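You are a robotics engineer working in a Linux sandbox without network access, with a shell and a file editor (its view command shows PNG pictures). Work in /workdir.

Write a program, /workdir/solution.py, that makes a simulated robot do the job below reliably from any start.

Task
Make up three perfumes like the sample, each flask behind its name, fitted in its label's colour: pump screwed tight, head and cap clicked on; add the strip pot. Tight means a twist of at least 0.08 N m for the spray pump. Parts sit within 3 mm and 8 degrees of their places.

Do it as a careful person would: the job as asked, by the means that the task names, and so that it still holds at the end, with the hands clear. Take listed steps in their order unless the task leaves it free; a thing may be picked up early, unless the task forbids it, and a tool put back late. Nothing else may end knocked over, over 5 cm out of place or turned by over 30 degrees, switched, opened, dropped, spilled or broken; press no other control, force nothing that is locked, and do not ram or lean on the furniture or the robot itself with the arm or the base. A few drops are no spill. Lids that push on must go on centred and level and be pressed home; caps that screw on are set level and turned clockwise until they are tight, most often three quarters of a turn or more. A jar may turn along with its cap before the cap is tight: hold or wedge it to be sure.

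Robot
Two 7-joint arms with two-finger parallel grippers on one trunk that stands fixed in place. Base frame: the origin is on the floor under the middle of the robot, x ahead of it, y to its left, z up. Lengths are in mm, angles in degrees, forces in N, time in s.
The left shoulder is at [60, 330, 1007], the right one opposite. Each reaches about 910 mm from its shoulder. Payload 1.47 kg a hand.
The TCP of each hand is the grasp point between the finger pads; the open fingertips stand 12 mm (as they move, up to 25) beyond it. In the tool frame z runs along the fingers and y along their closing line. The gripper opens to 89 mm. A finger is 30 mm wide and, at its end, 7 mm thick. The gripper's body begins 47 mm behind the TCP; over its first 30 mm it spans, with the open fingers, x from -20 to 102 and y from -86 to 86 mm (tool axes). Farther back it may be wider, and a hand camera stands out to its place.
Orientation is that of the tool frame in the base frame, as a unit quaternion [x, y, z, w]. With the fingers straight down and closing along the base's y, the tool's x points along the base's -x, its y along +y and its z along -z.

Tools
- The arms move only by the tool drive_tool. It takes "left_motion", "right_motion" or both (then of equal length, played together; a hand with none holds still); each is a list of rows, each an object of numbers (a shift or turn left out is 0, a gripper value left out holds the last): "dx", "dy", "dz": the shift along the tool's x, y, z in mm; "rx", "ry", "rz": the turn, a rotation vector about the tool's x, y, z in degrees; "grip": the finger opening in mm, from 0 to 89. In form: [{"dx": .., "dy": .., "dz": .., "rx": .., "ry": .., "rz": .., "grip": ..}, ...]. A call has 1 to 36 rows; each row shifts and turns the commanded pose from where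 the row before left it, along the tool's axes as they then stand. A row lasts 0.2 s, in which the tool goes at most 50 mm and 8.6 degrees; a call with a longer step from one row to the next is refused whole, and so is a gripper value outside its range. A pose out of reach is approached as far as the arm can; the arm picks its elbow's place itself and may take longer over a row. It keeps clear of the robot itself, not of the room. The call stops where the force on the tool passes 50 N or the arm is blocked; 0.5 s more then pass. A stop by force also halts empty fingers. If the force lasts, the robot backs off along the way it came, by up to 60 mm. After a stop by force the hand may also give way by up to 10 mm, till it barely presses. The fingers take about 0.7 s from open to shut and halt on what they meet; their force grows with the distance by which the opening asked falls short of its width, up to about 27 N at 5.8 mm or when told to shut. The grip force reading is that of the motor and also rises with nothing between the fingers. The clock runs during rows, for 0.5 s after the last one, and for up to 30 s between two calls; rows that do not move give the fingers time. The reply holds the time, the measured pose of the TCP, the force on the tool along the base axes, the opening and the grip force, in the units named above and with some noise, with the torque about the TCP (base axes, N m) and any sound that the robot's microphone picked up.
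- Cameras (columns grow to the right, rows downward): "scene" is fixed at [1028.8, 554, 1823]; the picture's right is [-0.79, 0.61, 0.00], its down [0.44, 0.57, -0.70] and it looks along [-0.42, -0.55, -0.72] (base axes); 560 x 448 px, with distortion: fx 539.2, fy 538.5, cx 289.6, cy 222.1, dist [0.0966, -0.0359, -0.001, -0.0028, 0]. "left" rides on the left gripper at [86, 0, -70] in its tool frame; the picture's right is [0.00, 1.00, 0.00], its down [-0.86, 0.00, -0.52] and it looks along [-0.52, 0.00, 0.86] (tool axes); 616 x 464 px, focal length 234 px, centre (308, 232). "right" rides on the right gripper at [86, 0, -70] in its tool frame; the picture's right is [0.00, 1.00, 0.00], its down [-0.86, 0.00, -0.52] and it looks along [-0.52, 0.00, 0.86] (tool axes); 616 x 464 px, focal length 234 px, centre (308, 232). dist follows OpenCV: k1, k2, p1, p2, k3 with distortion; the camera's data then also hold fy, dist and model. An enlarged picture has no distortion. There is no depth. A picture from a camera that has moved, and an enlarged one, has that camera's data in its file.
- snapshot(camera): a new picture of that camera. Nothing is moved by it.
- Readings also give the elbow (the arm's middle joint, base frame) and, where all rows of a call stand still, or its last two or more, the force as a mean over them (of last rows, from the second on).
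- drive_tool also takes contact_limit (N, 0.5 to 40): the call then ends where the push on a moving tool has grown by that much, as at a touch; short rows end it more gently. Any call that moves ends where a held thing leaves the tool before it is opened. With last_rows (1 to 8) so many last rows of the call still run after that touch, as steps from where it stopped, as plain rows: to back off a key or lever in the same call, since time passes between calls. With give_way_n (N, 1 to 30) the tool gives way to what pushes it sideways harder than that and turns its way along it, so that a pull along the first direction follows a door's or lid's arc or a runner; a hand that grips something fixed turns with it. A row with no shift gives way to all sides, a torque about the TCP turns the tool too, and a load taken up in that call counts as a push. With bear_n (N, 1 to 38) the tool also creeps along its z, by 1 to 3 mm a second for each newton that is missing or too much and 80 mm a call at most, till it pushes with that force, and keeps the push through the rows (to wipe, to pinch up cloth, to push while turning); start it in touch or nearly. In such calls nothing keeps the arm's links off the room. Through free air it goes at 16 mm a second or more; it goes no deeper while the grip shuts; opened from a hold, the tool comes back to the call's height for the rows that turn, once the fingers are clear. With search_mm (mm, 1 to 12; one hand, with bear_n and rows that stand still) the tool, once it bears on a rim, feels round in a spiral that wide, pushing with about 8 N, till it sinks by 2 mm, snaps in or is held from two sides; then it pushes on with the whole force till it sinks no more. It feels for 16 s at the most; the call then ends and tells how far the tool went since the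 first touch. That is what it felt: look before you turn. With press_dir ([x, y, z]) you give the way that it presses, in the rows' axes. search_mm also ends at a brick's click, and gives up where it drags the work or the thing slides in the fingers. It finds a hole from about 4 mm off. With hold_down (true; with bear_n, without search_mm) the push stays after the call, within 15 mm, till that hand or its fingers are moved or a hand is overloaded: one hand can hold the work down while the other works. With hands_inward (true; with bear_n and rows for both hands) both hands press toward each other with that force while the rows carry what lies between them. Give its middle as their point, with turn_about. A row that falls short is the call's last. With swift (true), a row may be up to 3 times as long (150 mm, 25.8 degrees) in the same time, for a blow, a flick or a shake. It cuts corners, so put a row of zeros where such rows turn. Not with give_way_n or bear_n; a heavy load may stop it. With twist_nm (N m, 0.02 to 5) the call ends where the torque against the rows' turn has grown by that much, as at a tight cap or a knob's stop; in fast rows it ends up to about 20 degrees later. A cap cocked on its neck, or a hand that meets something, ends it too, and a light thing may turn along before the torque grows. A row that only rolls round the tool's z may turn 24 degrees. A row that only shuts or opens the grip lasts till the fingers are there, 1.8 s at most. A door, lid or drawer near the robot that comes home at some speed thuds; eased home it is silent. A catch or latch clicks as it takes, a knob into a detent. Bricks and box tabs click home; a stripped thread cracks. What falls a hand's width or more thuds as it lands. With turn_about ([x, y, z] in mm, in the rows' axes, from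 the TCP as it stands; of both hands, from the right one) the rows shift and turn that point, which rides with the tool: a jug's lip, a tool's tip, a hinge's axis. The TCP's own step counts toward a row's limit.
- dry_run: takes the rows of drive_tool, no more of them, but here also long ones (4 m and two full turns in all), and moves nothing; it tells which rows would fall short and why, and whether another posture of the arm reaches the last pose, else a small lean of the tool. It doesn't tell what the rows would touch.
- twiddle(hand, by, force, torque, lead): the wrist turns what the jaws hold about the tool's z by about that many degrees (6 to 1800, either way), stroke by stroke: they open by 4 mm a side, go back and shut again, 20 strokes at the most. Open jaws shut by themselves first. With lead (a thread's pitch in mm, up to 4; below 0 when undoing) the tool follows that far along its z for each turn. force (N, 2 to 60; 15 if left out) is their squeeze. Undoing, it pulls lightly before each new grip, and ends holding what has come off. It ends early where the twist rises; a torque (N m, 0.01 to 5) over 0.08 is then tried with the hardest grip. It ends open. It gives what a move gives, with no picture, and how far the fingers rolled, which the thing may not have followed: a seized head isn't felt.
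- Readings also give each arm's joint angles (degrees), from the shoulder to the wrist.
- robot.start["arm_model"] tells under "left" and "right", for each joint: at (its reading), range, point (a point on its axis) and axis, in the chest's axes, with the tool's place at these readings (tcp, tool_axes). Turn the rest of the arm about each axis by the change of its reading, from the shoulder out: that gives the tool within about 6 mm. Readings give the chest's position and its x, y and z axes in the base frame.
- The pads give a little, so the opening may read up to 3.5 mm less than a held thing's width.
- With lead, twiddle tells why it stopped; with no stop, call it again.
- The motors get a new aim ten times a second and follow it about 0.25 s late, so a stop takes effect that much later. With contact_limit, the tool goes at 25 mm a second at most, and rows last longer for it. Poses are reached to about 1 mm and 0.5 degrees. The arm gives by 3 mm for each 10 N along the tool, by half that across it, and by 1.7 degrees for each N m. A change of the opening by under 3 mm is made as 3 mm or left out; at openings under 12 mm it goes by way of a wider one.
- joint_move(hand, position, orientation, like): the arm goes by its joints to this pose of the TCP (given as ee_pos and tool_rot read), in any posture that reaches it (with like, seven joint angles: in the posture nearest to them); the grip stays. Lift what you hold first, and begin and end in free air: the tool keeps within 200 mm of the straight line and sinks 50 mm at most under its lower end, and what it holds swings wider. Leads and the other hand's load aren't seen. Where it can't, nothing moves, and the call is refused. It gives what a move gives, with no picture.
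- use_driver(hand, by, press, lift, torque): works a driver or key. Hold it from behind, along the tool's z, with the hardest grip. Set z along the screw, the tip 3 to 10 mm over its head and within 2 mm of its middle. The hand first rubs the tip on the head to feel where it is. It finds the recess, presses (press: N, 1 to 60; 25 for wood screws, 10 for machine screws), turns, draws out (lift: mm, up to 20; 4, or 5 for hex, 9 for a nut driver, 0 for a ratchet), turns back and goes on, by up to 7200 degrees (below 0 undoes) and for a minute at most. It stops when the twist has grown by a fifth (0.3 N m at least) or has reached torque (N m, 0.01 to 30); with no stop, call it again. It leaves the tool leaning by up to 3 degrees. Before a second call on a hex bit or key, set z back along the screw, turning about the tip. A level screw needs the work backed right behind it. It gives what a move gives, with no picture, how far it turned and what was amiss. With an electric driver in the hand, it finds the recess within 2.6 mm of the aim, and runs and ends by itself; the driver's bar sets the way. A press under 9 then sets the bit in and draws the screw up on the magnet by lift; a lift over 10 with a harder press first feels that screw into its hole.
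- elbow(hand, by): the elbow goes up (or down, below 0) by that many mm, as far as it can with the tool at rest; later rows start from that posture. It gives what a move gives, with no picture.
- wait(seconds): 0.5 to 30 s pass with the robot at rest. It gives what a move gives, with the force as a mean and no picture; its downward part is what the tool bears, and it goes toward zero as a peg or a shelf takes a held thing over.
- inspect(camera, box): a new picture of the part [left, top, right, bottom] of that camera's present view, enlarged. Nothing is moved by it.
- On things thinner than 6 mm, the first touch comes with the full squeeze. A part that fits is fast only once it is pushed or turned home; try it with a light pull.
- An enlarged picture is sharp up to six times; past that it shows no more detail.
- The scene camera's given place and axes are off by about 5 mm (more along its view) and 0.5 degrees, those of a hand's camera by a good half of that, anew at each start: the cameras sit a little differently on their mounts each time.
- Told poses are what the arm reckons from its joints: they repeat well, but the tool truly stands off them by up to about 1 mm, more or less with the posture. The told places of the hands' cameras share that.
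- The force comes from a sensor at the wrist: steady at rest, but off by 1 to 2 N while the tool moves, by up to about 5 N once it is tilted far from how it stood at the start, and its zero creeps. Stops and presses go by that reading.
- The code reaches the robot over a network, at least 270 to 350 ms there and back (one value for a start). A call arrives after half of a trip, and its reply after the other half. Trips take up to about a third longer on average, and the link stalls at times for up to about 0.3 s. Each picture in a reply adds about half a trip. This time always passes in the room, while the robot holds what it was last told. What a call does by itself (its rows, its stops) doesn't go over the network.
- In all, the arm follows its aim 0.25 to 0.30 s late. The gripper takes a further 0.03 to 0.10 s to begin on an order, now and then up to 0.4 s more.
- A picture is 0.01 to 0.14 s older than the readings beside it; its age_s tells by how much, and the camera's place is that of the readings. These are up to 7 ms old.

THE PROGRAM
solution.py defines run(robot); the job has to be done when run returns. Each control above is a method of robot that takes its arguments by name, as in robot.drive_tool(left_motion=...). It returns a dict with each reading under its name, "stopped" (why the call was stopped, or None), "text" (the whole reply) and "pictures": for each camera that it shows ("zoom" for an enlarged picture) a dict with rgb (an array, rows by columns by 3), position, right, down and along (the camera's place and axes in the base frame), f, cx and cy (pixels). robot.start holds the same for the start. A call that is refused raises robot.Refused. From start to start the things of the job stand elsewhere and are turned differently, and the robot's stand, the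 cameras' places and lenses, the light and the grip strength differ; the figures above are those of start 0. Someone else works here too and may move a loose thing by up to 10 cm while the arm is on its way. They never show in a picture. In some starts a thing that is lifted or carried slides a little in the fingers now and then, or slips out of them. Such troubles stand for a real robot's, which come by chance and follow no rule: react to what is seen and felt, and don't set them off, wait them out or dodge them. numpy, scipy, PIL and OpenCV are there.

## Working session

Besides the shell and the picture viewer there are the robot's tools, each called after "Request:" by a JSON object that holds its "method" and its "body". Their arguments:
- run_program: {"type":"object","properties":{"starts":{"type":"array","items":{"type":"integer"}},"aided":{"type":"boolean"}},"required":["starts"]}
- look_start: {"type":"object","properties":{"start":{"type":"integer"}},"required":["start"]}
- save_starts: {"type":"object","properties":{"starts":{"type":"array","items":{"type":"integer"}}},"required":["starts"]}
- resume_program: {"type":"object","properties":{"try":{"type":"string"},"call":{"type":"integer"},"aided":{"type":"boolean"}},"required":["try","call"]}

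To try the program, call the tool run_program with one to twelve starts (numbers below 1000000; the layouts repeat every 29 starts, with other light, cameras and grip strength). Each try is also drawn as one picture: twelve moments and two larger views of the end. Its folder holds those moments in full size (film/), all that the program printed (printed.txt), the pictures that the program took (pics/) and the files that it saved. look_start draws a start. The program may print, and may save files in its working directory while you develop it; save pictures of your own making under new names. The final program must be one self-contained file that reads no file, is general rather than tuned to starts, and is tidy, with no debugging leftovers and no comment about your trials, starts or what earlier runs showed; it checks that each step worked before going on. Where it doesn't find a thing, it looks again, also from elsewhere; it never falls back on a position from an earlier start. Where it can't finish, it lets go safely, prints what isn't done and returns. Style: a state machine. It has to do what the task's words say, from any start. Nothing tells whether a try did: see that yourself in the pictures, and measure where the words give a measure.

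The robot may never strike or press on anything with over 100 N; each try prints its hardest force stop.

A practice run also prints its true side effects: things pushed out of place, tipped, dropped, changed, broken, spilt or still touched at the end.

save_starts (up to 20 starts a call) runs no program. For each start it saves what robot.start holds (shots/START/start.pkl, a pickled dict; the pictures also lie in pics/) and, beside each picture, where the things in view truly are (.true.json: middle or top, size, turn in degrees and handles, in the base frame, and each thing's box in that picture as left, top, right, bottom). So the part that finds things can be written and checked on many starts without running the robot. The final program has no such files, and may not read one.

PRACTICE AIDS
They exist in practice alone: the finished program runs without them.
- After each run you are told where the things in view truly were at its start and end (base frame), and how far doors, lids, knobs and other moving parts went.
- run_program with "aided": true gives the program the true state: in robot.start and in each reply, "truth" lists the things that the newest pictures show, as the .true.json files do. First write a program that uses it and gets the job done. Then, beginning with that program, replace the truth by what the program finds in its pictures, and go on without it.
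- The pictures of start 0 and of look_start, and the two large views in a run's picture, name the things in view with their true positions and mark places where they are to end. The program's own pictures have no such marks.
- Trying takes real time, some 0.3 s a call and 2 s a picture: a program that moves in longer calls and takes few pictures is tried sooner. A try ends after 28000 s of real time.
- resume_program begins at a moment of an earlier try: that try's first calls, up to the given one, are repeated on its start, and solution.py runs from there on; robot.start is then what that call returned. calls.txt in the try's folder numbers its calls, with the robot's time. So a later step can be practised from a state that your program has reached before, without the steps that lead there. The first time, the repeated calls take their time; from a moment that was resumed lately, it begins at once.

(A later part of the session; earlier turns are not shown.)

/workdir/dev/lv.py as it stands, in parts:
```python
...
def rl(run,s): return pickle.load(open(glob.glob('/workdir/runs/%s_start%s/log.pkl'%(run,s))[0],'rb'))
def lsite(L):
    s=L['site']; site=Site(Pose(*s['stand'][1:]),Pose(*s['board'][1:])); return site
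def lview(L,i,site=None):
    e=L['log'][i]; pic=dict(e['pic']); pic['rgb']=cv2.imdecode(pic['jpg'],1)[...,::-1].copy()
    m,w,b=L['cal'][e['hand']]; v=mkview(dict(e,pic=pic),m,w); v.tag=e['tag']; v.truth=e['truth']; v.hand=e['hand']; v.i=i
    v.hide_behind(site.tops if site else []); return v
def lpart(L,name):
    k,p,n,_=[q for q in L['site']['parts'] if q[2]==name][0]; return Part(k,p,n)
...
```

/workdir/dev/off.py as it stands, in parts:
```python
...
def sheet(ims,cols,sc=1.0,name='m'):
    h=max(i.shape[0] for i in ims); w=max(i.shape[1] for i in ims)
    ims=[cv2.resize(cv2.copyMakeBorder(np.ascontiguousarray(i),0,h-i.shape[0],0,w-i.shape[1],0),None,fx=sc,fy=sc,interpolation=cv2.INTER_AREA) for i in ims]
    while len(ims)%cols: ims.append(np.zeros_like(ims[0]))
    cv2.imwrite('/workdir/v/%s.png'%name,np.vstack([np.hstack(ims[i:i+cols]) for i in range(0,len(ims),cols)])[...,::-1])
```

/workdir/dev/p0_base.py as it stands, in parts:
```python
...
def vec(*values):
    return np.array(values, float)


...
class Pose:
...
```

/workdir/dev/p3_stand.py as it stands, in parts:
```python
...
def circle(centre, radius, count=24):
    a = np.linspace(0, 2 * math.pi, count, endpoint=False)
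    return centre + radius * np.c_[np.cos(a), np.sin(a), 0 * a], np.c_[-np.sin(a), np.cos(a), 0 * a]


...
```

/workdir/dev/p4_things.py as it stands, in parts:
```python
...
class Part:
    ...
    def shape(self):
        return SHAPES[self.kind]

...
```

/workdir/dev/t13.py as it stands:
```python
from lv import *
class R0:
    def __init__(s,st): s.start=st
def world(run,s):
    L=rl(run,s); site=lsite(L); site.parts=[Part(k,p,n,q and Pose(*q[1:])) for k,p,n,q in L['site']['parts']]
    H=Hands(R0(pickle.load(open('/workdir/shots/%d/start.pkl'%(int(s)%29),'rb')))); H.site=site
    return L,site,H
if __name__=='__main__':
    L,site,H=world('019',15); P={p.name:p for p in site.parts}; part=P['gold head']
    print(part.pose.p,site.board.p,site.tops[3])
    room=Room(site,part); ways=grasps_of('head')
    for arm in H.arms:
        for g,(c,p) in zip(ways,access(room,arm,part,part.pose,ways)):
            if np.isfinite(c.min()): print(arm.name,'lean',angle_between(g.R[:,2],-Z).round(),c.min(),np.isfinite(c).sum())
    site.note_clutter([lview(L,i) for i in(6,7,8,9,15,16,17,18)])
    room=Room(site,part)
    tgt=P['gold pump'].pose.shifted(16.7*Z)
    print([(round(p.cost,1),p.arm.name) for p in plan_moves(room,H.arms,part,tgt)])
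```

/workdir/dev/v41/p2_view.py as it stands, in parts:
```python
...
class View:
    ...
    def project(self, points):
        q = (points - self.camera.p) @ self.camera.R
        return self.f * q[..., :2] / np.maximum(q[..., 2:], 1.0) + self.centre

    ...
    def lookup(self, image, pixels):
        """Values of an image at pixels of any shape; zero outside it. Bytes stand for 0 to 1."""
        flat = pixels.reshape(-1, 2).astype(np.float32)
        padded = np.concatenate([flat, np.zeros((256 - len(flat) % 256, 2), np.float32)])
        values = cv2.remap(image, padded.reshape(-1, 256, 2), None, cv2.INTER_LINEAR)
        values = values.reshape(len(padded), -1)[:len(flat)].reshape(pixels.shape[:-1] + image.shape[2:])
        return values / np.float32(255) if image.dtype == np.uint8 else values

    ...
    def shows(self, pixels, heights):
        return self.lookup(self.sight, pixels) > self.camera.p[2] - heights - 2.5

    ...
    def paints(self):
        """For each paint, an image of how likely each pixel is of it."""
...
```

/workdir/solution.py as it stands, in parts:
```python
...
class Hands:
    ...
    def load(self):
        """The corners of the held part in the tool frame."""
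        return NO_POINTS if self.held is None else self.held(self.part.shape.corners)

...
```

```bash
cd /workdir/dev; cat off.py; cat > t24.py <<'EOF'
from t13 import *
for s in (209,207):
    L=rl('024',s); site=lsite(L)
    print(s,[ (e['tag'],e['hand']) for e in L['log'][:20]][5:20])
    for t in L['log'][7]['truth']+L['log'][16]['truth']:
        if 'black' in t['name'].lower() or 'pump' in t['name']: print(t['name'],t.get('centre'),t.get('tilt'),{k:v for k,v in t.items() if k not in('name','centre','tilt')})
    for n in L['notes']:
        if n[2]=='offers': print([o for o in n[3] if 'black pump' in o[0]])
EOF
python3 t24.py
```

```text
import glob,pickle,sys,time,os
src=''.join(open(f).read() for f in sorted(glob.glob('/workdir/dev/p[0-9]*.py')))
note=lambda *a:None
exec(compile(src,'sol','exec'))
np.set_printoptions(precision=2,suppress=True,linewidth=160)
def load(d):
    return pickle.load(open(d+'/log.pkl','rb'))
def mkview(e,mount=np.zeros(6),white=np.full(3,170.)):
    h=e['hand']; r=e['read']
    v=View(e['pic'],Pose(np.array(r[h+'_ee_pos']),Rotation.from_quat(r[h+'_tool_rot']).as_matrix()),r[h+'_opening'],mount,white); v.rgb=e['pic']['rgb']; return v
DIRS=sorted(glob.glob('/workdir/runs/015*'))+['/workdir/runs/014_start4']

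def views(d,sel=lambda e:True):
    cal=pickle.load(open('/workdir/dev/cal.pkl','rb')); out=[]
    for i,e in enumerate(load(d)['log']):
        if sel(e):
            m,p,yaw,w=cal[d,e['hand']]; v=mkview(e,m,w); v.tag=e['tag']; v.truth=e['truth']; v.stand=upright(p,yaw); v.hand=e['hand']; v.i=i; out.append(v)
    return out
def D(s): return [d for d in DIRS if d.endswith('start%d'%s)][0]
def sheet(ims,cols,sc=1.0,name='m'):
    h=max(i.shape[0] for i in ims); w=max(i.shape[1] for i in ims)
    ims=[cv2.resize(cv2.copyMakeBorder(np.ascontiguousarray(i),0,h-i.shape[0],0,w-i.shape[1],0),None,fx=sc,fy=sc,interpolation=cv2.INTER_AREA) for i in ims]
    while len(ims)%cols: ims.append(np.zeros_like(ims[0]))
    cv2.imwrite('/workdir/v/%s.png'%name,np.vstack([np.hstack(ims[i:i+cols]) for i in range(0,len(ims),cols)])[...,::-1])
209 [('survey ', 'left'), ('survey ', 'left'), ('survey ', 'left'), ('survey ', 'left'), ('survey ', 'left'), ('survey ', 'right'), ('survey ', 'right'), ('survey ', 'right'), ('survey ', 'right'), ('survey ', 'right'), ('survey ', 'right'), ('survey ', 'right'), ('survey ', 'right'), ('survey ', 'right'), ('look black cap', 'left')]
spray pump [683.0, -240.0, 805.0] 0 {'size': [22.0, 22.0, 67.0], 'yaw': -90.0, 'foot_top_z': [772.0, 839.0]}
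spray pump [535.0, -267.0, 779.0] 90 {'size': [22.0, 22.0, 67.0], 'yaw': 84.0, 'foot_top_z': [768.0, 790.0]}
spray pump [631.0, -265.0, 779.0] 90 {'size': [22.0, 22.0, 67.0], 'yaw': 140.0, 'foot_top_z': [768.0, 790.0]}
spray pump [683.0, -240.0, 805.0] 0 {'size': [22.0, 22.0, 67.0], 'yaw': -90.0, 'foot_top_z': [772.0, 839.0]}
spray pump [535.0, -267.0, 779.0] 90 {'size': [22.0, 22.0, 67.0], 'yaw': 84.0, 'foot_top_z': [768.0, 790.0]}
spray pump [631.0, -265.0, 779.0] 90 {'size': [22.0, 22.0, 67.0], 'yaw': 140.0, 'foot_top_z': [768.0, 790.0]}
[('black pump', np.float64(0.5), [549.0, -274.0, 779.0], np.float64(-0.0), False), ('black pump', np.float64(0.39), [870.0, 330.0, 771.0], np.float64(0.0), False), ('black pump', np.float64(0.23), [565.0, -27.0, 801.0], np.float64(-0.0), False), ('black pump', np.float64(0.31), [876.0, 278.0, 771.0], np.float64(0.0), False)]
207 [('survey ', 'left'), ('survey ', 'left'), ('survey ', 'left'), ('survey ', 'left'), ('survey ', 'left'), ('survey ', 'right'), ('survey ', 'right'), ('survey ', 'right'), ('survey ', 'right'), ('survey ', 'right'), ('survey ', 'right'), ('survey ', 'right'), ('survey ', 'right'), ('survey ', 'right'), ('look black cap', 'left')]
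spray pump [683.0, -240.0, 805.0] 0 {'size': [22.0, 22.0, 67.0], 'yaw': -90.0, 'foot_top_z': [772.0, 839.0]}
spray pump [547.0, -240.0, 805.0] 0 {'size': [22.0, 22.0, 67.0], 'yaw': -90.0, 'foot_top_z': [772.0, 839.0]}
spray pump [629.0, -271.0, 779.0] 90 {'size': [22.0, 22.0, 67.0], 'yaw': 133.0, 'foot_top_z': [768.0, 790.0]}
spray pump [683.0, -240.0, 805.0] 0 {'size': [22.0, 22.0, 67.0], 'yaw': -90.0, 'foot_top_z': [772.0, 839.0]}
spray pump [547.0, -240.0, 805.0] 0 {'size': [22.0, 22.0, 67.0], 'yaw': -90.0, 'foot_top_z': [772.0, 839.0]}
spray pump [629.0, -271.0, 779.0] 90 {'size': [22.0, 22.0, 67.0], 'yaw': 133.0, 'foot_top_z': [768.0, 790.0]}
[('black pump', np.float64(0.48), [875.0, 333.0, 771.0], np.float64(-0.0), False), ('black pump', np.float64(0.43), [611.0, -264.0, 779.0], np.float64(0.0), False), ('black pump', np.float64(0.32), [877.0, 278.0, 771.0], np.float64(0.0), False), ('black pump', np.float64(0.35), [622.0, 224.0, 779.0], np.float64(0.0), False), ('black pump', np.float64(0.34), [600.0, -159.0, 801.0], np.float64(-0.0), False), ('black pump', np.float64(0.36), [637.0, 232.0, 779.0], np.float64(0.0), False)]
```

```bash
cd /workdir/dev; cat > t25.py <<'EOF'
from t13 import *
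ims=[]
for s,p in ((209,(549,-274,779)),(207,(547,-240,812)),(64,None),(122,None)):
    L=rl('024',s); site=lsite(L)
    if p is None: p=[q for q in L['site']['parts'] if q[2]=='black pump'][0][3][1]
    for i in (15,16,17,18):
        v=lview(L,i,site); c=v.project(np.array(p,float)).round().astype(int)
        im=cv2.copyMakeBorder(np.clip(v.rgb*1.3,0,255).astype(np.uint8),60,60,60,60,0)[c[1]+15:c[1]+105,c[0]+15:c[0]+105]
        b=cv2.copyMakeBorder(v.paints['black'],60,60,60,60,0)[c[1]+15:c[1]+105,c[0]+15:c[0]+105]
        if im.shape[:2]!=(90,90): im=np.zeros((90,90,3),np.uint8); b=im[...,0]
        ims+= [cv2.resize(im,None,fx=2.2,fy=2.2),cv2.resize(np.dstack([b]*3),None,fx=2.2,fy=2.2)]
sheet(ims,8,1)
EOF
python3 t25.py
```

```text
(no output)
```

View /workdir/v/m.png

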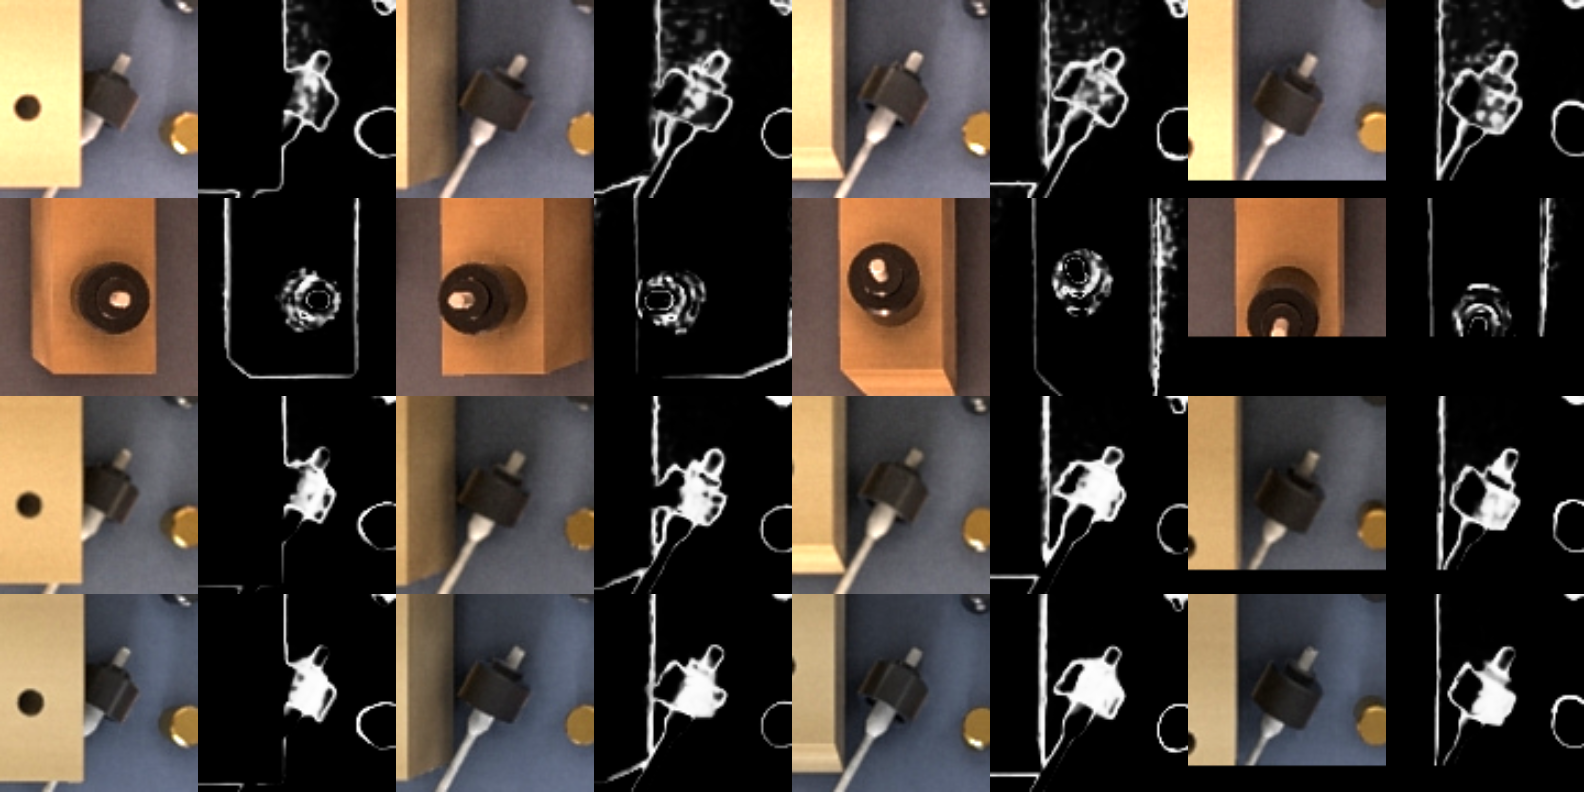

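```bash
cd /workdir/dev; cat > t26.py <<'EOF'
from t13 import *
import collections
out=[]
for d in sorted(glob.glob('/workdir/runs/02[0-4]_start*')):
    if not os.path.exists(d+'/log.pkl'): continue
    run,s=d.split('/')[-1].split('_start'); L=rl(run,s)
    if not L['site']: continue
    site=lsite(L); P={n:(k,p,q and Pose(*q[1:])) for k,p,n,q in L['site']['parts']}
    # first poses from the offers
    off=[n for n in L['notes'] if n[2]=='offers'][0][3]
    row={}
    for name in ('black pump','black head','black cap'):
        o=[x for x in off if x[0]==name and x[4]]
        if o: p=np.array(o[0][2]); sc=o[0][1]; st=abs(o[0][3])>.7
        elif (s,name)==('209','black pump'): p=vec(549,-274,779); sc=0; st=False
        elif (s,name)==('207','black pump'): p=vec(547,-240,813); sc=0; st=True
        else: print(run,s,name,'missing'); continue
        part=lpart(L,name); h=part.shape.half
        pts=circle(p+Z*(h[2] if st else h[0]*.7),h[0]*(.75 if st else .5))[0]
        T=[]
        for i in (6,7,8,9,15,16,17,18):
            if i>=len(L['log']) or not L['log'][i]['tag'].startswith('survey'): continue
            v=lview(L,i,site); px=v.project(pts); ok=v.shows(px,pts[:,2]+2)
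            if ok.mean()>.9: T.append(v.lookup(v.tones,px))
        if T:
            T=np.vstack(T); row[name]=(sc,st,np.median(T,0))
    w=L['cal']['right'][1]
    print(run,s,'w',np.round(w).astype(int),' '.join('| %s %.2f %d %s'%(k[6:],a,b,c) for k,(a,b,c) in row.items()))
EOF
python3 t26.py; grep -n "def white_of" -A14 p3_stand.py
```

```text
020 116 w [146 135 126] | pump 0.88 1 [ 0.    0.03 -1.85] | head 0.97 1 [-0.01 -0.01 -1.67] | cap 0.99 1 [-0.02 -0.02 -1.53]
020 117 w [187 173 164] | pump 0.77 0 [ 0.02  0.01 -1.53] | head 0.98 1 [ 0.01 -0.03 -1.62] | cap 0.99 1 [-0.02 -0.02 -1.45]
020 130 w [160 153 151] | pump 0.92 1 [-0.01 -0.04 -1.67] | head 0.98 1 [-0.03 -0.07 -1.37] | cap 0.99 1 [-0.02 -0.03 -1.48]
020 131 w [181 171 163] | pump 0.85 1 [ 0.    0.   -1.64] | head 0.97 1 [-0.03 -0.07 -1.37] | cap 0.87 0 [-0.01 -0.03 -1.26]
020 133 w [164 155 146] | pump 0.87 1 [ 0.    0.02 -1.88] | head 0.95 1 [-0.02 -0.08 -1.58] | cap 0.99 1 [-0.01 -0.03 -1.56]
020 134 w [150 140 132] | pump 0.83 1 [ 0.01  0.04 -1.87] | head 0.96 1 [-0.03 -0.07 -1.62] | cap 0.99 1 [ 0.   -0.02 -1.38]
020 136 w [170 155 136] | pump 0.88 1 [ 0.02  0.03 -1.82] | head 0.98 1 [-0.01 -0.04 -1.51] | cap 0.87 0 [-0.02 -0.   -1.54]
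020 137 w [172 149 128] | pump 0.83 1 [ 0.03  0.04 -1.63] | head 0.98 1 [ 0.   -0.01 -1.37] | cap 0.85 0 [ 0.01 -0.   -1.3 ]
020 140 w [176 161 146] | pump 0.87 1 [ 0.01  0.01 -1.62] | head 0.98 1 [-0.01 -0.06 -1.39] | cap 0.99 1 [ 0.   -0.03 -1.32]
020 141 w [157 143 128] | pump 0.88 1 [ 0.02  0.04 -1.79] | head 0.98 1 [-0.01 -0.04 -1.5 ] | cap 0.98 1 [-0.02 -0.02 -1.48]
020 142 w [193 175 159] | pump 0.83 0 [ 0.03  0.02 -1.62] | head 0.97 1 [-0.01 -0.05 -1.59] | cap 0.97 1 [ 0.   -0.   -1.41]
020 144 w [158 148 135] | pump 0.88 1 [-0.01  0.   -1.8 ] | head 0.99 1 [-0.03 -0.05 -1.48] | cap 0.98 1 [-0.02 -0.02 -1.64]
021 12 w [179 164 152] | pump 0.88 1 [ 0.02  0.01 -1.63] | head 0.96 1 [-0.02 -0.07 -1.32] | cap 0.99 1 [ 0.01 -0.01 -1.43]
021 13 w [182 168 160] | pump 0.88 1 [ 0.    0.02 -1.87] | head 0.97 1 [-0.02 -0.07 -1.61] | cap 0.92 0 [-0.01 -0.01 -1.46]
021 19 w [169 160 146] | pump 0.84 1 [-0.01 -0.   -1.67] | head 0.95 1 [-0.04 -0.09 -1.36] | cap 0.96 1 [-0.   -0.01 -1.46]
021 2 w [180 163 139] | pump 0.85 1 [ 0.01  0.03 -1.61] | head 0.97 1 [-0.01 -0.04 -1.42] | cap 0.89 0 [ 0.01  0.   -1.23]
021 22 w [172 168 163] | pump 0.89 1 [-0.02 -0.03 -1.62] | head 0.98 1 [-0.03 -0.08 -1.37] | cap 0.91 0 [-0.02 -0.02 -1.26]
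021 3 w [181 158 142] | pump 0.83 1 [ 0.04  0.04 -1.75] | head 0.98 1 [ 0.   -0.03 -1.54] | cap 0.90 0 [-0.01 -0.04 -1.53]
021 5 w [165 152 139] | pump 0.88 1 [ 0.01  0.01 -1.73] | head 0.98 1 [ 0.01 -0.03 -1.43] | cap 0.98 1 [-0.01 -0.01 -1.42]
021 55 w [184 175 162] | pump 0.81 0 [-0.01  0.   -1.58] | head 0.97 1 [-0.03 -0.06 -1.54] | cap 0.99 1 [-0.03 -0.02 -1.4 ]
021 7 w [169 155 133] | pump 0.87 1 [-0.02  0.02 -1.78] | head 0.98 1 [-0.03 -0.04 -1.54] | cap 0.71 0 [-0.03 -0.03 -1.31]
021 8 w [160 154 148] | pump 0.90 1 [-0.03 -0.04 -1.82] | head 0.97 1 [-0.04 -0.08 -1.54] | cap 0.98 1 [-0.01 -0.03 -1.6 ]
022 0 w [187 173 160] | pump 0.86 1 [ 0.01  0.05 -1.8 ] | head 0.98 1 [-0.   -0.   -1.61] | cap 0.99 1 [-0.01 -0.01 -1.37]
022 11 w [171 164 157] | pump 0.88 1 [-0.   -0.01 -1.74] | head 0.98 1 [-0.02 -0.07 -1.58] | cap 0.99 1 [-0.01 -0.01 -1.45]
022 12 w [180 165 152] | pump 0.86 1 [ 0.03  0.02 -1.63] | head 0.97 1 [-0.02 -0.06 -1.33] | cap 0.99 1 [ 0.   -0.02 -1.41]
022 14 w [200 159 135] | pump 0.68 1 [ 0.09  0.08 -1.88] | head 0.93 1 [ 0.03 -0.01 -1.55] | cap 0.99 1 [ 0.   -0.02 -1.5 ]
022 16 w [151 136 116] | pump 0.83 1 [ 0.03  0.06 -1.86] | head 0.97 1 [ 0.   -0.01 -1.56] | cap 0.93 0 [ 0.   -0.   -1.41]
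022 17 w [155 144 133] | pump 0.89 1 [-0.    0.01 -1.9 ] | head 0.98 1 [-0.03 -0.06 -1.62] | cap 0.98 1 [-0.02 -0.03 -1.57]
022 21 w [168 158 153] | pump 0.89 1 [-0.01 -0.03 -1.72] | head 0.98 1 [-0.04 -0.08 -1.48] | cap 0.80 0 [-0.   -0.02 -1.33]
022 24 w [174 154 135] | pump 0.81 1 [ 0.02  0.04 -1.64] | head 0.97 1 [ 0.   -0.03 -1.39] | cap 0.98 1 [ 0.01 -0.   -1.41]
022 28 w [159 152 145] | pump 0.90 1 [-0.01 -0.   -1.72] | head 0.98 1 [-0.03 -0.07 -1.4 ] | cap 0.98 1 [-0.02 -0.01 -1.48]
022 4 w [161 151 135] | pump 0.88 1 [-0.01  0.01 -1.88] | head 0.97 1 [-0.03 -0.04 -1.61] | cap 0.87 0 [-0.   -0.01 -1.32]
022 8 w [160 155 149] | pump 0.88 1 [-0.02 -0.04 -1.83] | head 0.97 1 [-0.03 -0.09 -1.55] | cap 0.98 1 [-0.01 -0.03 -1.61]
022 9 w [209 191 172] | pump 0.87 1 [ 0.03  0.03 -1.85] | head 0.98 1 [ 0.   -0.03 -1.61] | cap 0.98 1 [-0.02 -0.03 -1.45]
024 113 w [196 185 176] | pump 0.83 0 [ 0.    0.01 -1.4 ] | head 0.97 1 [-0.02 -0.06 -1.5 ] | cap 0.89 1 [-0.05 -0.08 -1.54]
024 122 w [168 163 157] | pump 0.79 0 [ 0.01  0.01 -1.58] | head 0.98 1 [-0.03 -0.07 -1.41] | cap 0.98 1 [-0.01 -0.06 -1.41]
024 207 w [195 140 107] | pump 0.00 1 [ 0.11  0.15 -1.56] | head 0.86 1 [ 0.06  0.04 -1.41] | cap 0.89 0 [ 0.01 -0.   -1.34]
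024 209 w [254 236 217] | pump 0.00 0 [ 0.08  0.03 -1.6 ] | head 0.91 1 [ 0.04 -0.02 -1.47] | cap 0.99 1 [ 0.   -0.02 -1.37]
024 59 w [198 185 173] | pump 0.81 0 [ 0.02  0.02 -1.4 ] | head 0.98 1 [-0.01 -0.05 -1.4 ] | cap 0.98 1 [-0.   -0.01 -1.38]
024 62 w [147 136 122] | pump 0.88 1 [-0.01  0.02 -1.86] | head 0.98 1 [-0.03 -0.03 -1.57] | cap 0.88 0 [ 0.01 -0.   -1.31]
024 64 w [184 166 145] | pump 0.69 0 [ 0.04  0.04 -1.64] | head 0.98 1 [-0.01 -0.04 -1.41] | cap 0.98 1 [-0.01 -0.01 -1.43]
024 78 w [209 201 191] | pump 0.92 1 [-0.   -0.   -1.94] | head 0.97 1 [-0.02 -0.06 -1.68] | cap 0.86 0 [-0.02 -0.02 -1.4 ]
024 81 w [174 162 143] | pump 0.89 1 [ 0.01  0.03 -1.62] | head 0.98 1 [-0.02 -0.03 -1.37] | cap 0.82 0 [-0.02 -0.01 -1.38]
024 84 w [195 178 166] | pump 0.83 0 [ 0.02  0.01 -1.45] | head 0.98 1 [-0.01 -0.06 -1.43] | cap 0.98 1 [-0.03 -0.03 -1.49]
024 88 w [224 211 203] | pump 0.83 0 [ 0.01  0.03 -1.48] | head 0.99 1 [-0.02 -0.06 -1.42] | cap 0.99 1 [-0.01 -0.02 -1.48]
024 93 w [174 168 156] | pump 0.79 0 [ 0.    0.01 -1.62] | head 0.98 1 [-0.02 -0.05 -1.41] | cap 0.99 1 [-0.02 -0.02 -1.4 ]
131:def white_of(views, stand):
132-    """The colour that the marble's white has in these views."""
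133-    points = plan_points(stand, [-39, -7, 32, 38], np.arange(-120, 121, 6.0)).reshape(-1, 3)
134-    colours = np.vstack([view.lookup(view.smooth, view.project(points)) for view in views])
135-    colours = colours[colours.min(1) > 0]
136-    order = np.argsort(colours.sum(1))
137-    return colours[order[int(0.6 * len(order)):int(0.9 * len(order))]].mean(0)
138-
139-
140-def find_board(views, stand):
141-    """The board's pose, from its blue mat."""
142-    xs, ys = np.arange(-260, 260, 2.0), np.arange(-520, 520, 2.0)
143-    x, y = np.meshgrid(np.arange(-130, 131, 2.0), np.arange(-332, 333, 2.0), indexing="ij")
144-    pattern = np.where((abs(x) < MAT_SIZE[0] / 2) & (abs(y) < MAT_SIZE[1] / 2), 1, -3).astype(np.float32)
145-    best, board = -math.inf, None
```

```bash
cd /workdir; ls shots | tr '\n' ' '; ls shots/0 shots/0/pics; cat dev/p3_stand.py
```

```text
0 1 10 11 12 13 14 15 16 17 18 19 2 20 21 22 23 24 25 26 27 28 29 3 30 31 4 5 6 7 8 9 shots/0:
pics
start.pkl

shots/0/pics:
000_left.json
000_left.png
000_left.true.json
000_right.json
000_right.png
000_right.true.json
000_scene.json
000_scene.png
000_scene.true.json

# ---------------------------------------------------------------- the stand

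TABLE_Z, BOARD_Z, STAND_Z, RACK_Z = 760.0, 768.0, 790.0, 815.0
STAND_SIZE = (86.2, 260.2)
POCKETS = [vec(12, y, 0) for y in (92, 26, -40)]
POCKET_SIZE = (27.0, 39.2)
PLATE_X, PLATE_SIZE = -24.0, (17.6, 43.8)
POT_POCKET, POT_POCKET_RADIUS = vec(12, -102, 0), 15.6
BOARD_SIZE, MAT_SIZE = (235.0, 640.0), (227.0, 632.0)
RACK, RACK_SIZE = vec(0, -190, RACK_Z - BOARD_Z), (210.0, 32.2)
RACK_HOLES = np.outer((-68, 0, 68), X)
PLINTH, PLINTH_SIZE = vec(87.5, 0, 6), (44.0, 120.0)


def rectangle(centre, size, count=8):
    """Points and tangents along the sides of a level rectangle, anticlockwise from above."""
    run = np.linspace(-0.42, 0.42, count)[:, None]
    points, tangents = [], []
    for along, across in ((X * size[0], -Y * size[1]), (Y * size[1], X * size[0])):
        for side in (-1, 1):
            points.append(centre + run * along + side * across / 2)
            tangents.append(np.tile(side * unit(along), (count, 1)))
    return np.vstack(points), np.vstack(tangents)


def circle(centre, radius, count=24):
    a = np.linspace(0, 2 * math.pi, count, endpoint=False)
    return centre + radius * np.c_[np.cos(a), np.sin(a), 0 * a], np.c_[-np.sin(a), np.cos(a), 0 * a]


def joined(pieces):
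    return tuple(np.vstack(arrays) for arrays in zip(*pieces))


STAND_EDGES = joined([rectangle(np.zeros(3), STAND_SIZE, 24), circle(POT_POCKET, POT_POCKET_RADIUS)]
                     + [rectangle(p, POCKET_SIZE) for p in POCKETS]
                     + [rectangle(vec(PLATE_X, p[1], 0), PLATE_SIZE) for p in POCKETS])


def fit_edges(views, pose, edges_of, spread, reaches, axes=np.eye(3)):
    """Moves a pose till its edges lie on those in the pictures.

    edges_of(view, pose) lists (paint, points, tangents) in the thing's own frame. spread tells how
    far it may shift along and turn about the axes, and reaches how far each round looks for edges.
    """
    def moved(values):
        return Pose(pose.p + axes @ values[:3], rot(axes @ values[3:]) @ pose.R)

    values = np.zeros(6)
    for reach in reaches:
        now, matches = moved(values), []
        for view in views:
            scale = view.scale(now.p)
            for paint, points, tangents in edges_of(view, now):
                pixels, normals = view.across(now(points), tangents @ now.R.T)
                edges, found = view.nearest_edges(pixels, normals, max(reach * scale, 1.5), paint)
                found &= view.shows(edges, now(points)[:, 2])
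                matches.append((view, points[found], edges[found], normals[found] / scale))

        def misfit(trial):
            at = moved(trial)
            errors = np.concatenate([[]] + [((v.project(at(p)) - q) * n).sum(1) for v, p, q, n in matches])
            return np.r_[softened(errors, max(reach / 4, 0.25)), 0.7 * trial / spread]

        values = least_squares(misfit, values, x_scale=spread, max_nfev=10).x
    return moved(values)


def plan_points(frame, xs, ys):
    x, y = np.meshgrid(xs, ys, indexing="ij")
    return frame(np.stack([x, y, 0 * x], -1))


def spot_stand(view):
    """The stand's pose from its pattern of light and dark, or None."""
    x, y = np.meshgrid(np.arange(-54, 55, 2.0), np.arange(-142, 143, 2.0), indexing="ij")

    def within(centre, size):
        return (abs(x - centre[0]) < size[0] / 2) & (abs(y - centre[1]) < size[1] / 2)

    pattern = within((0, 0), STAND_SIZE).astype(np.float32)
    for p in POCKETS:
        pattern[within(p, POCKET_SIZE) | within((PLATE_X, p[1]), PLATE_SIZE)] = 0.25
    pattern[np.hypot(x - POT_POCKET[0], y - POT_POCKET[1]) < POT_POCKET_RADIUS] = 0.25
    grey = view.smooth.mean(2)
    best, pose = 0.6, None
    for yaw in range(-45, 46, 3):
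        frame = upright([view.camera.p[0], view.camera.p[1], STAND_Z], yaw)
        grid = plan_points(frame, np.arange(-150, 350, 2.0), np.arange(-450, 450, 2.0))
        match = cv2.matchTemplate(view.lookup(grey, view.project(grid)), pattern, cv2.TM_CCOEFF_NORMED)
        i, j = np.unravel_index(match.argmax(), match.shape)
        if match[i, j] > best:
            best, pose = match[i, j], upright(grid[i + x.shape[0] // 2, j + x.shape[1] // 2], yaw)
    return pose


def calibrate(views, stand):
    """Fits the camera's mount and the stand's pose to the stand's edges in several views.

    Returns both, with the share of the edges that then agree with the pictures.
    """
    points, tangents = STAND_EDGES
    guess = np.r_[np.zeros(6), stand.p, heading(stand.R[:, 0])]
    expected = np.r_[np.zeros(6), guess[6:8], STAND_Z, guess[9]]
    spread = vec(4, 4, 4, 0.5, 0.5, 0.5, 50, 50, 0.1, 10)

    def apply(values):
        for view in views:
            view.remount(values[:6])
        return upright(values[6:9], values[9])

    for reach in (16, 12, 8, 5, 3, 2, 2):
        stand = apply(guess)
        matches = []
        for view in views:
            pixels, normals = view.across(stand(points), tangents @ stand.R.T)
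            pixels, found = view.nearest_edges(pixels, normals, reach)
            matches.append((view, points[found], pixels[found], normals[found]))

        def misfit(values):
            pose = apply(values)
            errors = np.concatenate([((v.project(pose(p)) - q) * n).sum(1) for v, p, q, n in matches])
            return np.r_[softened(errors, reach / 5), (values - expected) / spread]

        fit = least_squares(misfit, guess, x_scale=spread, max_nfev=12)
        guess = fit.x
    return guess[:6], apply(guess), np.sum(abs(fit.fun) < 0.6) / (len(points) * len(views))


def white_of(views, stand):
    """The colour that the marble's white has in these views."""
    points = plan_points(stand, [-39, -7, 32, 38], np.arange(-120, 121, 6.0)).reshape(-1, 3)
    colours = np.vstack([view.lookup(view.smooth, view.project(points)) for view in views])
    colours = colours[colours.min(1) > 0]
    order = np.argsort(colours.sum(1))
    return colours[order[int(0.6 * len(order)):int(0.9 * len(order))]].mean(0)


def find_board(views, stand):
    """The board's pose, from its blue mat."""
    xs, ys = np.arange(-260, 260, 2.0), np.arange(-520, 520, 2.0)
    x, y = np.meshgrid(np.arange(-130, 131, 2.0), np.arange(-332, 333, 2.0), indexing="ij")
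    pattern = np.where((abs(x) < MAT_SIZE[0] / 2) & (abs(y) < MAT_SIZE[1] / 2), 1, -3).astype(np.float32)
    best, board = -math.inf, None
    for yaw in heading(stand.R[:, 0]) + np.arange(-10, 11, 2):
        grid = plan_points(upright([*stand.p[:2], BOARD_Z], yaw), xs, ys)
        mat = np.mean([view.lookup(view.paints["mat"], view.project(grid)) for view in views], 0)
        match = cv2.matchTemplate(mat, pattern, cv2.TM_CCORR)
        i, j = np.unravel_index(match.argmax(), match.shape)
        if match[i, j] > best:
            best, board = match[i, j], upright(grid[i + x.shape[0] // 2, j + x.shape[1] // 2], yaw)
    points, tangents = rectangle(np.zeros(3), MAT_SIZE, 40)
    spread = vec(9, 9, 1e-3, 1e-4, 1e-4, 2)
    return fit_edges(views, board, lambda view, pose: [("mat", points, tangents)], spread, (5, 3, 2))
```

Request:
{"method": "save_starts", "body": {"starts": [1000,1001,1002,1003,1004,1005,1006,1007,1008,1009,1010,1011,1012,1013,1014,1015,1016,1017,207,209]}}

```text
shots/1000: start.pkl, pics/000_scene.true.json, pics/000_right.true.json, pics/000_left.true.json
shots/1001: start.pkl, pics/000_scene.true.json, pics/000_right.true.json, pics/000_left.true.json
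shots/1002: start.pkl, pics/000_scene.true.json, pics/000_right.true.json, pics/000_left.true.json
shots/1003: start.pkl, pics/000_scene.true.json, pics/000_right.true.json, pics/000_left.true.json
shots/1004: start.pkl, pics/000_scene.true.json, pics/000_right.true.json, pics/000_left.true.json
shots/1005: start.pkl, pics/000_scene.true.json, pics/000_right.true.json, pics/000_left.true.json
shots/1006: start.pkl, pics/000_scene.true.json, pics/000_right.true.json, pics/000_left.true.json
shots/1007: start.pkl, pics/000_scene.true.json, pics/000_right.true.json, pics/000_left.true.json
shots/1008: start.pkl, pics/000_scene.true.json, pics/000_right.true.json, pics/000_left.true.json
shots/1009: start.pkl, pics/000_scene.true.json, pics/000_right.true.json, pics/000_left.true.json
shots/1010: start.pkl, pics/000_scene.true.json, pics/000_right.true.json, pics/000_left.true.json
shots/1011: start.pkl, pics/000_scene.true.json, pics/000_right.true.json, pics/000_left.true.json
shots/1012: start.pkl, pics/000_scene.true.json, pics/000_right.true.json, pics/000_left.true.json
shots/1013: start.pkl, pics/000_scene.true.json, pics/000_right.true.json, pics/000_left.true.json
shots/1014: start.pkl, pics/000_scene.true.json, pics/000_right.true.json, pics/000_left.true.json
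shots/1015: start.pkl, pics/000_scene.true.json, pics/000_right.true.json, pics/000_left.true.json
shots/1016: start.pkl, pics/000_scene.true.json, pics/000_right.true.json, pics/000_left.true.json
shots/1017: start.pkl, pics/000_scene.true.json, pics/000_right.true.json, pics/000_left.true.json
shots/207: start.pkl, pics/000_scene.true.json, pics/000_right.true.json, pics/000_left.true.json
shots/209: start.pkl, pics/000_scene.true.json, pics/000_right.true.json, pics/000_left.true.json
```

Request:
{"method": "save_starts", "body": {"starts": [1018,1019,1020,1021,1022,1023,1024,1025,1026,1027,1028,1029,1030,1031,1032,1033,1034,1035,1036,1037]}}

```text
shots/1018: start.pkl, pics/000_scene.true.json, pics/000_right.true.json, pics/000_left.true.json
shots/1019: start.pkl, pics/000_scene.true.json, pics/000_right.true.json, pics/000_left.true.json
shots/1020: start.pkl, pics/000_scene.true.json, pics/000_right.true.json, pics/000_left.true.json
shots/1021: start.pkl, pics/000_scene.true.json, pics/000_right.true.json, pics/000_left.true.json
shots/1022: start.pkl, pics/000_scene.true.json, pics/000_right.true.json, pics/000_left.true.json
shots/1023: start.pkl, pics/000_scene.true.json, pics/000_right.true.json, pics/000_left.true.json
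shots/1024: start.pkl, pics/000_scene.true.json, pics/000_right.true.json, pics/000_left.true.json
shots/1025: start.pkl, pics/000_scene.true.json, pics/000_right.true.json, pics/000_left.true.json
shots/1026: start.pkl, pics/000_scene.true.json, pics/000_right.true.json, pics/000_left.true.json
shots/1027: start.pkl, pics/000_scene.true.json, pics/000_right.true.json, pics/000_left.true.json
shots/1028: start.pkl, pics/000_scene.true.json, pics/000_right.true.json, pics/000_left.true.json
shots/1029: start.pkl, pics/000_scene.true.json, pics/000_right.true.json, pics/000_left.true.json
shots/1030: start.pkl, pics/000_scene.true.json, pics/000_right.true.json, pics/000_left.true.json
shots/1031: start.pkl, pics/000_scene.true.json, pics/000_right.true.json, pics/000_left.true.json
shots/1032: start.pkl, pics/000_scene.true.json, pics/000_right.true.json, pics/000_left.true.json
shots/1033: start.pkl, pics/000_scene.true.json, pics/000_right.true.json, pics/000_left.true.json
shots/1034: start.pkl, pics/000_scene.true.json, pics/000_right.true.json, pics/000_left.true.json
shots/1035: start.pkl, pics/000_scene.true.json, pics/000_right.true.json, pics/000_left.true.json
shots/1036: start.pkl, pics/000_scene.true.json, pics/000_right.true.json, pics/000_left.true.json
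shots/1037: start.pkl, pics/000_scene.true.json, pics/000_right.true.json, pics/000_left.true.json
```

Request:
{"method": "save_starts", "body": {"starts": [1038,1039,1040,1041,1042,1043,1044,1045,1046,1047,1048,1049,1050,1051,1052,1053,1054,1055,1056,1057]}}

```text
shots/1038: start.pkl, pics/000_scene.true.json, pics/000_right.true.json, pics/000_left.true.json
shots/1039: start.pkl, pics/000_scene.true.json, pics/000_right.true.json, pics/000_left.true.json
shots/1040: start.pkl, pics/000_scene.true.json, pics/000_right.true.json, pics/000_left.true.json
shots/1041: start.pkl, pics/000_scene.true.json, pics/000_right.true.json, pics/000_left.true.json
shots/1042: start.pkl, pics/000_scene.true.json, pics/000_right.true.json, pics/000_left.true.json
shots/1043: start.pkl, pics/000_scene.true.json, pics/000_right.true.json, pics/000_left.true.json
shots/1044: start.pkl, pics/000_scene.true.json, pics/000_right.true.json, pics/000_left.true.json
shots/1045: start.pkl, pics/000_scene.true.json, pics/000_right.true.json, pics/000_left.true.json
shots/1046: start.pkl, pics/000_scene.true.json, pics/000_right.true.json, pics/000_left.true.json
shots/1047: start.pkl, pics/000_scene.true.json, pics/000_right.true.json, pics/000_left.true.json
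shots/1048: start.pkl, pics/000_scene.true.json, pics/000_right.true.json, pics/000_left.true.json
shots/1049: start.pkl, pics/000_scene.true.json, pics/000_right.true.json, pics/000_left.true.json
shots/1050: start.pkl, pics/000_scene.true.json, pics/000_right.true.json, pics/000_left.true.json
shots/1051: start.pkl, pics/000_scene.true.json, pics/000_right.true.json, pics/000_left.true.json
shots/1052: start.pkl, pics/000_scene.true.json, pics/000_right.true.json, pics/000_left.true.json
shots/1053: start.pkl, pics/000_scene.true.json, pics/000_right.true.json, pics/000_left.true.json
shots/1054: start.pkl, pics/000_scene.true.json, pics/000_right.true.json, pics/000_left.true.json
shots/1055: start.pkl, pics/000_scene.true.json, pics/000_right.true.json, pics/000_left.true.json
shots/1056: start.pkl, pics/000_scene.true.json, pics/000_right.true.json, pics/000_left.true.json
shots/1057: start.pkl, pics/000_scene.true.json, pics/000_right.true.json, pics/000_left.true.json
```

Request:
{"method": "save_starts", "body": {"starts": [1058,1059,1060,1061,1062,1063,1064,1065,1066,1067,1068,1069,1070,1071,1072,1073,1074,1075,1076,1077]}}

```text
shots/1058: start.pkl, pics/000_scene.true.json, pics/000_right.true.json, pics/000_left.true.json
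shots/1059: start.pkl, pics/000_scene.true.json, pics/000_right.true.json, pics/000_left.true.json
shots/1060: start.pkl, pics/000_scene.true.json, pics/000_right.true.json, pics/000_left.true.json
shots/1061: start.pkl, pics/000_scene.true.json, pics/000_right.true.json, pics/000_left.true.json
shots/1062: start.pkl, pics/000_scene.true.json, pics/000_right.true.json, pics/000_left.true.json
shots/1063: start.pkl, pics/000_scene.true.json, pics/000_right.true.json, pics/000_left.true.json
shots/1064: start.pkl, pics/000_scene.true.json, pics/000_right.true.json, pics/000_left.true.json
shots/1065: start.pkl, pics/000_scene.true.json, pics/000_right.true.json, pics/000_left.true.json
shots/1066: start.pkl, pics/000_scene.true.json, pics/000_right.true.json, pics/000_left.true.json
shots/1067: start.pkl, pics/000_scene.true.json, pics/000_right.true.json, pics/000_left.true.json
shots/1068: start.pkl, pics/000_scene.true.json, pics/000_right.true.json, pics/000_left.true.json
shots/1069: start.pkl, pics/000_scene.true.json, pics/000_right.true.json, pics/000_left.true.json
shots/1070: start.pkl, pics/000_scene.true.json, pics/000_right.true.json, pics/000_left.true.json
shots/1071: start.pkl, pics/000_scene.true.json, pics/000_right.true.json, pics/000_left.true.json
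shots/1072: start.pkl, pics/000_scene.true.json, pics/000_right.true.json, pics/000_left.true.json
shots/1073: start.pkl, pics/000_scene.true.json, pics/000_right.true.json, pics/000_left.true.json
shots/1074: start.pkl, pics/000_scene.true.json, pics/000_right.true.json, pics/000_left.true.json
shots/1075: start.pkl, pics/000_scene.true.json, pics/000_right.true.json, pics/000_left.true.json
shots/1076: start.pkl, pics/000_scene.true.json, pics/000_right.true.json, pics/000_left.true.json
shots/1077: start.pkl, pics/000_scene.true.json, pics/000_right.true.json, pics/000_left.true.json
```

Request:
{"method": "save_starts", "body": {"starts": [1078,1079,1080,1081,1082,1083,1084,1085,1086,1087,1088,1089,1090,1091,1092,1093,1094,1095,1096,1097]}}

```text
shots/1078: start.pkl, pics/000_scene.true.json, pics/000_right.true.json, pics/000_left.true.json
shots/1079: start.pkl, pics/000_scene.true.json, pics/000_right.true.json, pics/000_left.true.json
shots/1080: start.pkl, pics/000_scene.true.json, pics/000_right.true.json, pics/000_left.true.json
shots/1081: start.pkl, pics/000_scene.true.json, pics/000_right.true.json, pics/000_left.true.json
shots/1082: start.pkl, pics/000_scene.true.json, pics/000_right.true.json, pics/000_left.true.json
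shots/1083: start.pkl, pics/000_scene.true.json, pics/000_right.true.json, pics/000_left.true.json
shots/1084: start.pkl, pics/000_scene.true.json, pics/000_right.true.json, pics/000_left.true.json
shots/1085: start.pkl, pics/000_scene.true.json, pics/000_right.true.json, pics/000_left.true.json
shots/1086: start.pkl, pics/000_scene.true.json, pics/000_right.true.json, pics/000_left.true.json
shots/1087: start.pkl, pics/000_scene.true.json, pics/000_right.true.json, pics/000_left.true.json
shots/1088: start.pkl, pics/000_scene.true.json, pics/000_right.true.json, pics/000_left.true.json
shots/1089: start.pkl, pics/000_scene.true.json, pics/000_right.true.json, pics/000_left.true.json
shots/1090: start.pkl, pics/000_scene.true.json, pics/000_right.true.json, pics/000_left.true.json
shots/1091: start.pkl, pics/000_scene.true.json, pics/000_right.true.json, pics/000_left.true.json
shots/1092: start.pkl, pics/000_scene.true.json, pics/000_right.true.json, pics/000_left.true.json
shots/1093: start.pkl, pics/000_scene.true.json, pics/000_right.true.json, pics/000_left.true.json
shots/1094: start.pkl, pics/000_scene.true.json, pics/000_right.true.json, pics/000_left.true.json
shots/1095: start.pkl, pics/000_scene.true.json, pics/000_right.true.json, pics/000_left.true.json
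shots/1096: start.pkl, pics/000_scene.true.json, pics/000_right.true.json, pics/000_left.true.json
shots/1097: start.pkl, pics/000_scene.true.json, pics/000_right.true.json, pics/000_left.true.json
```

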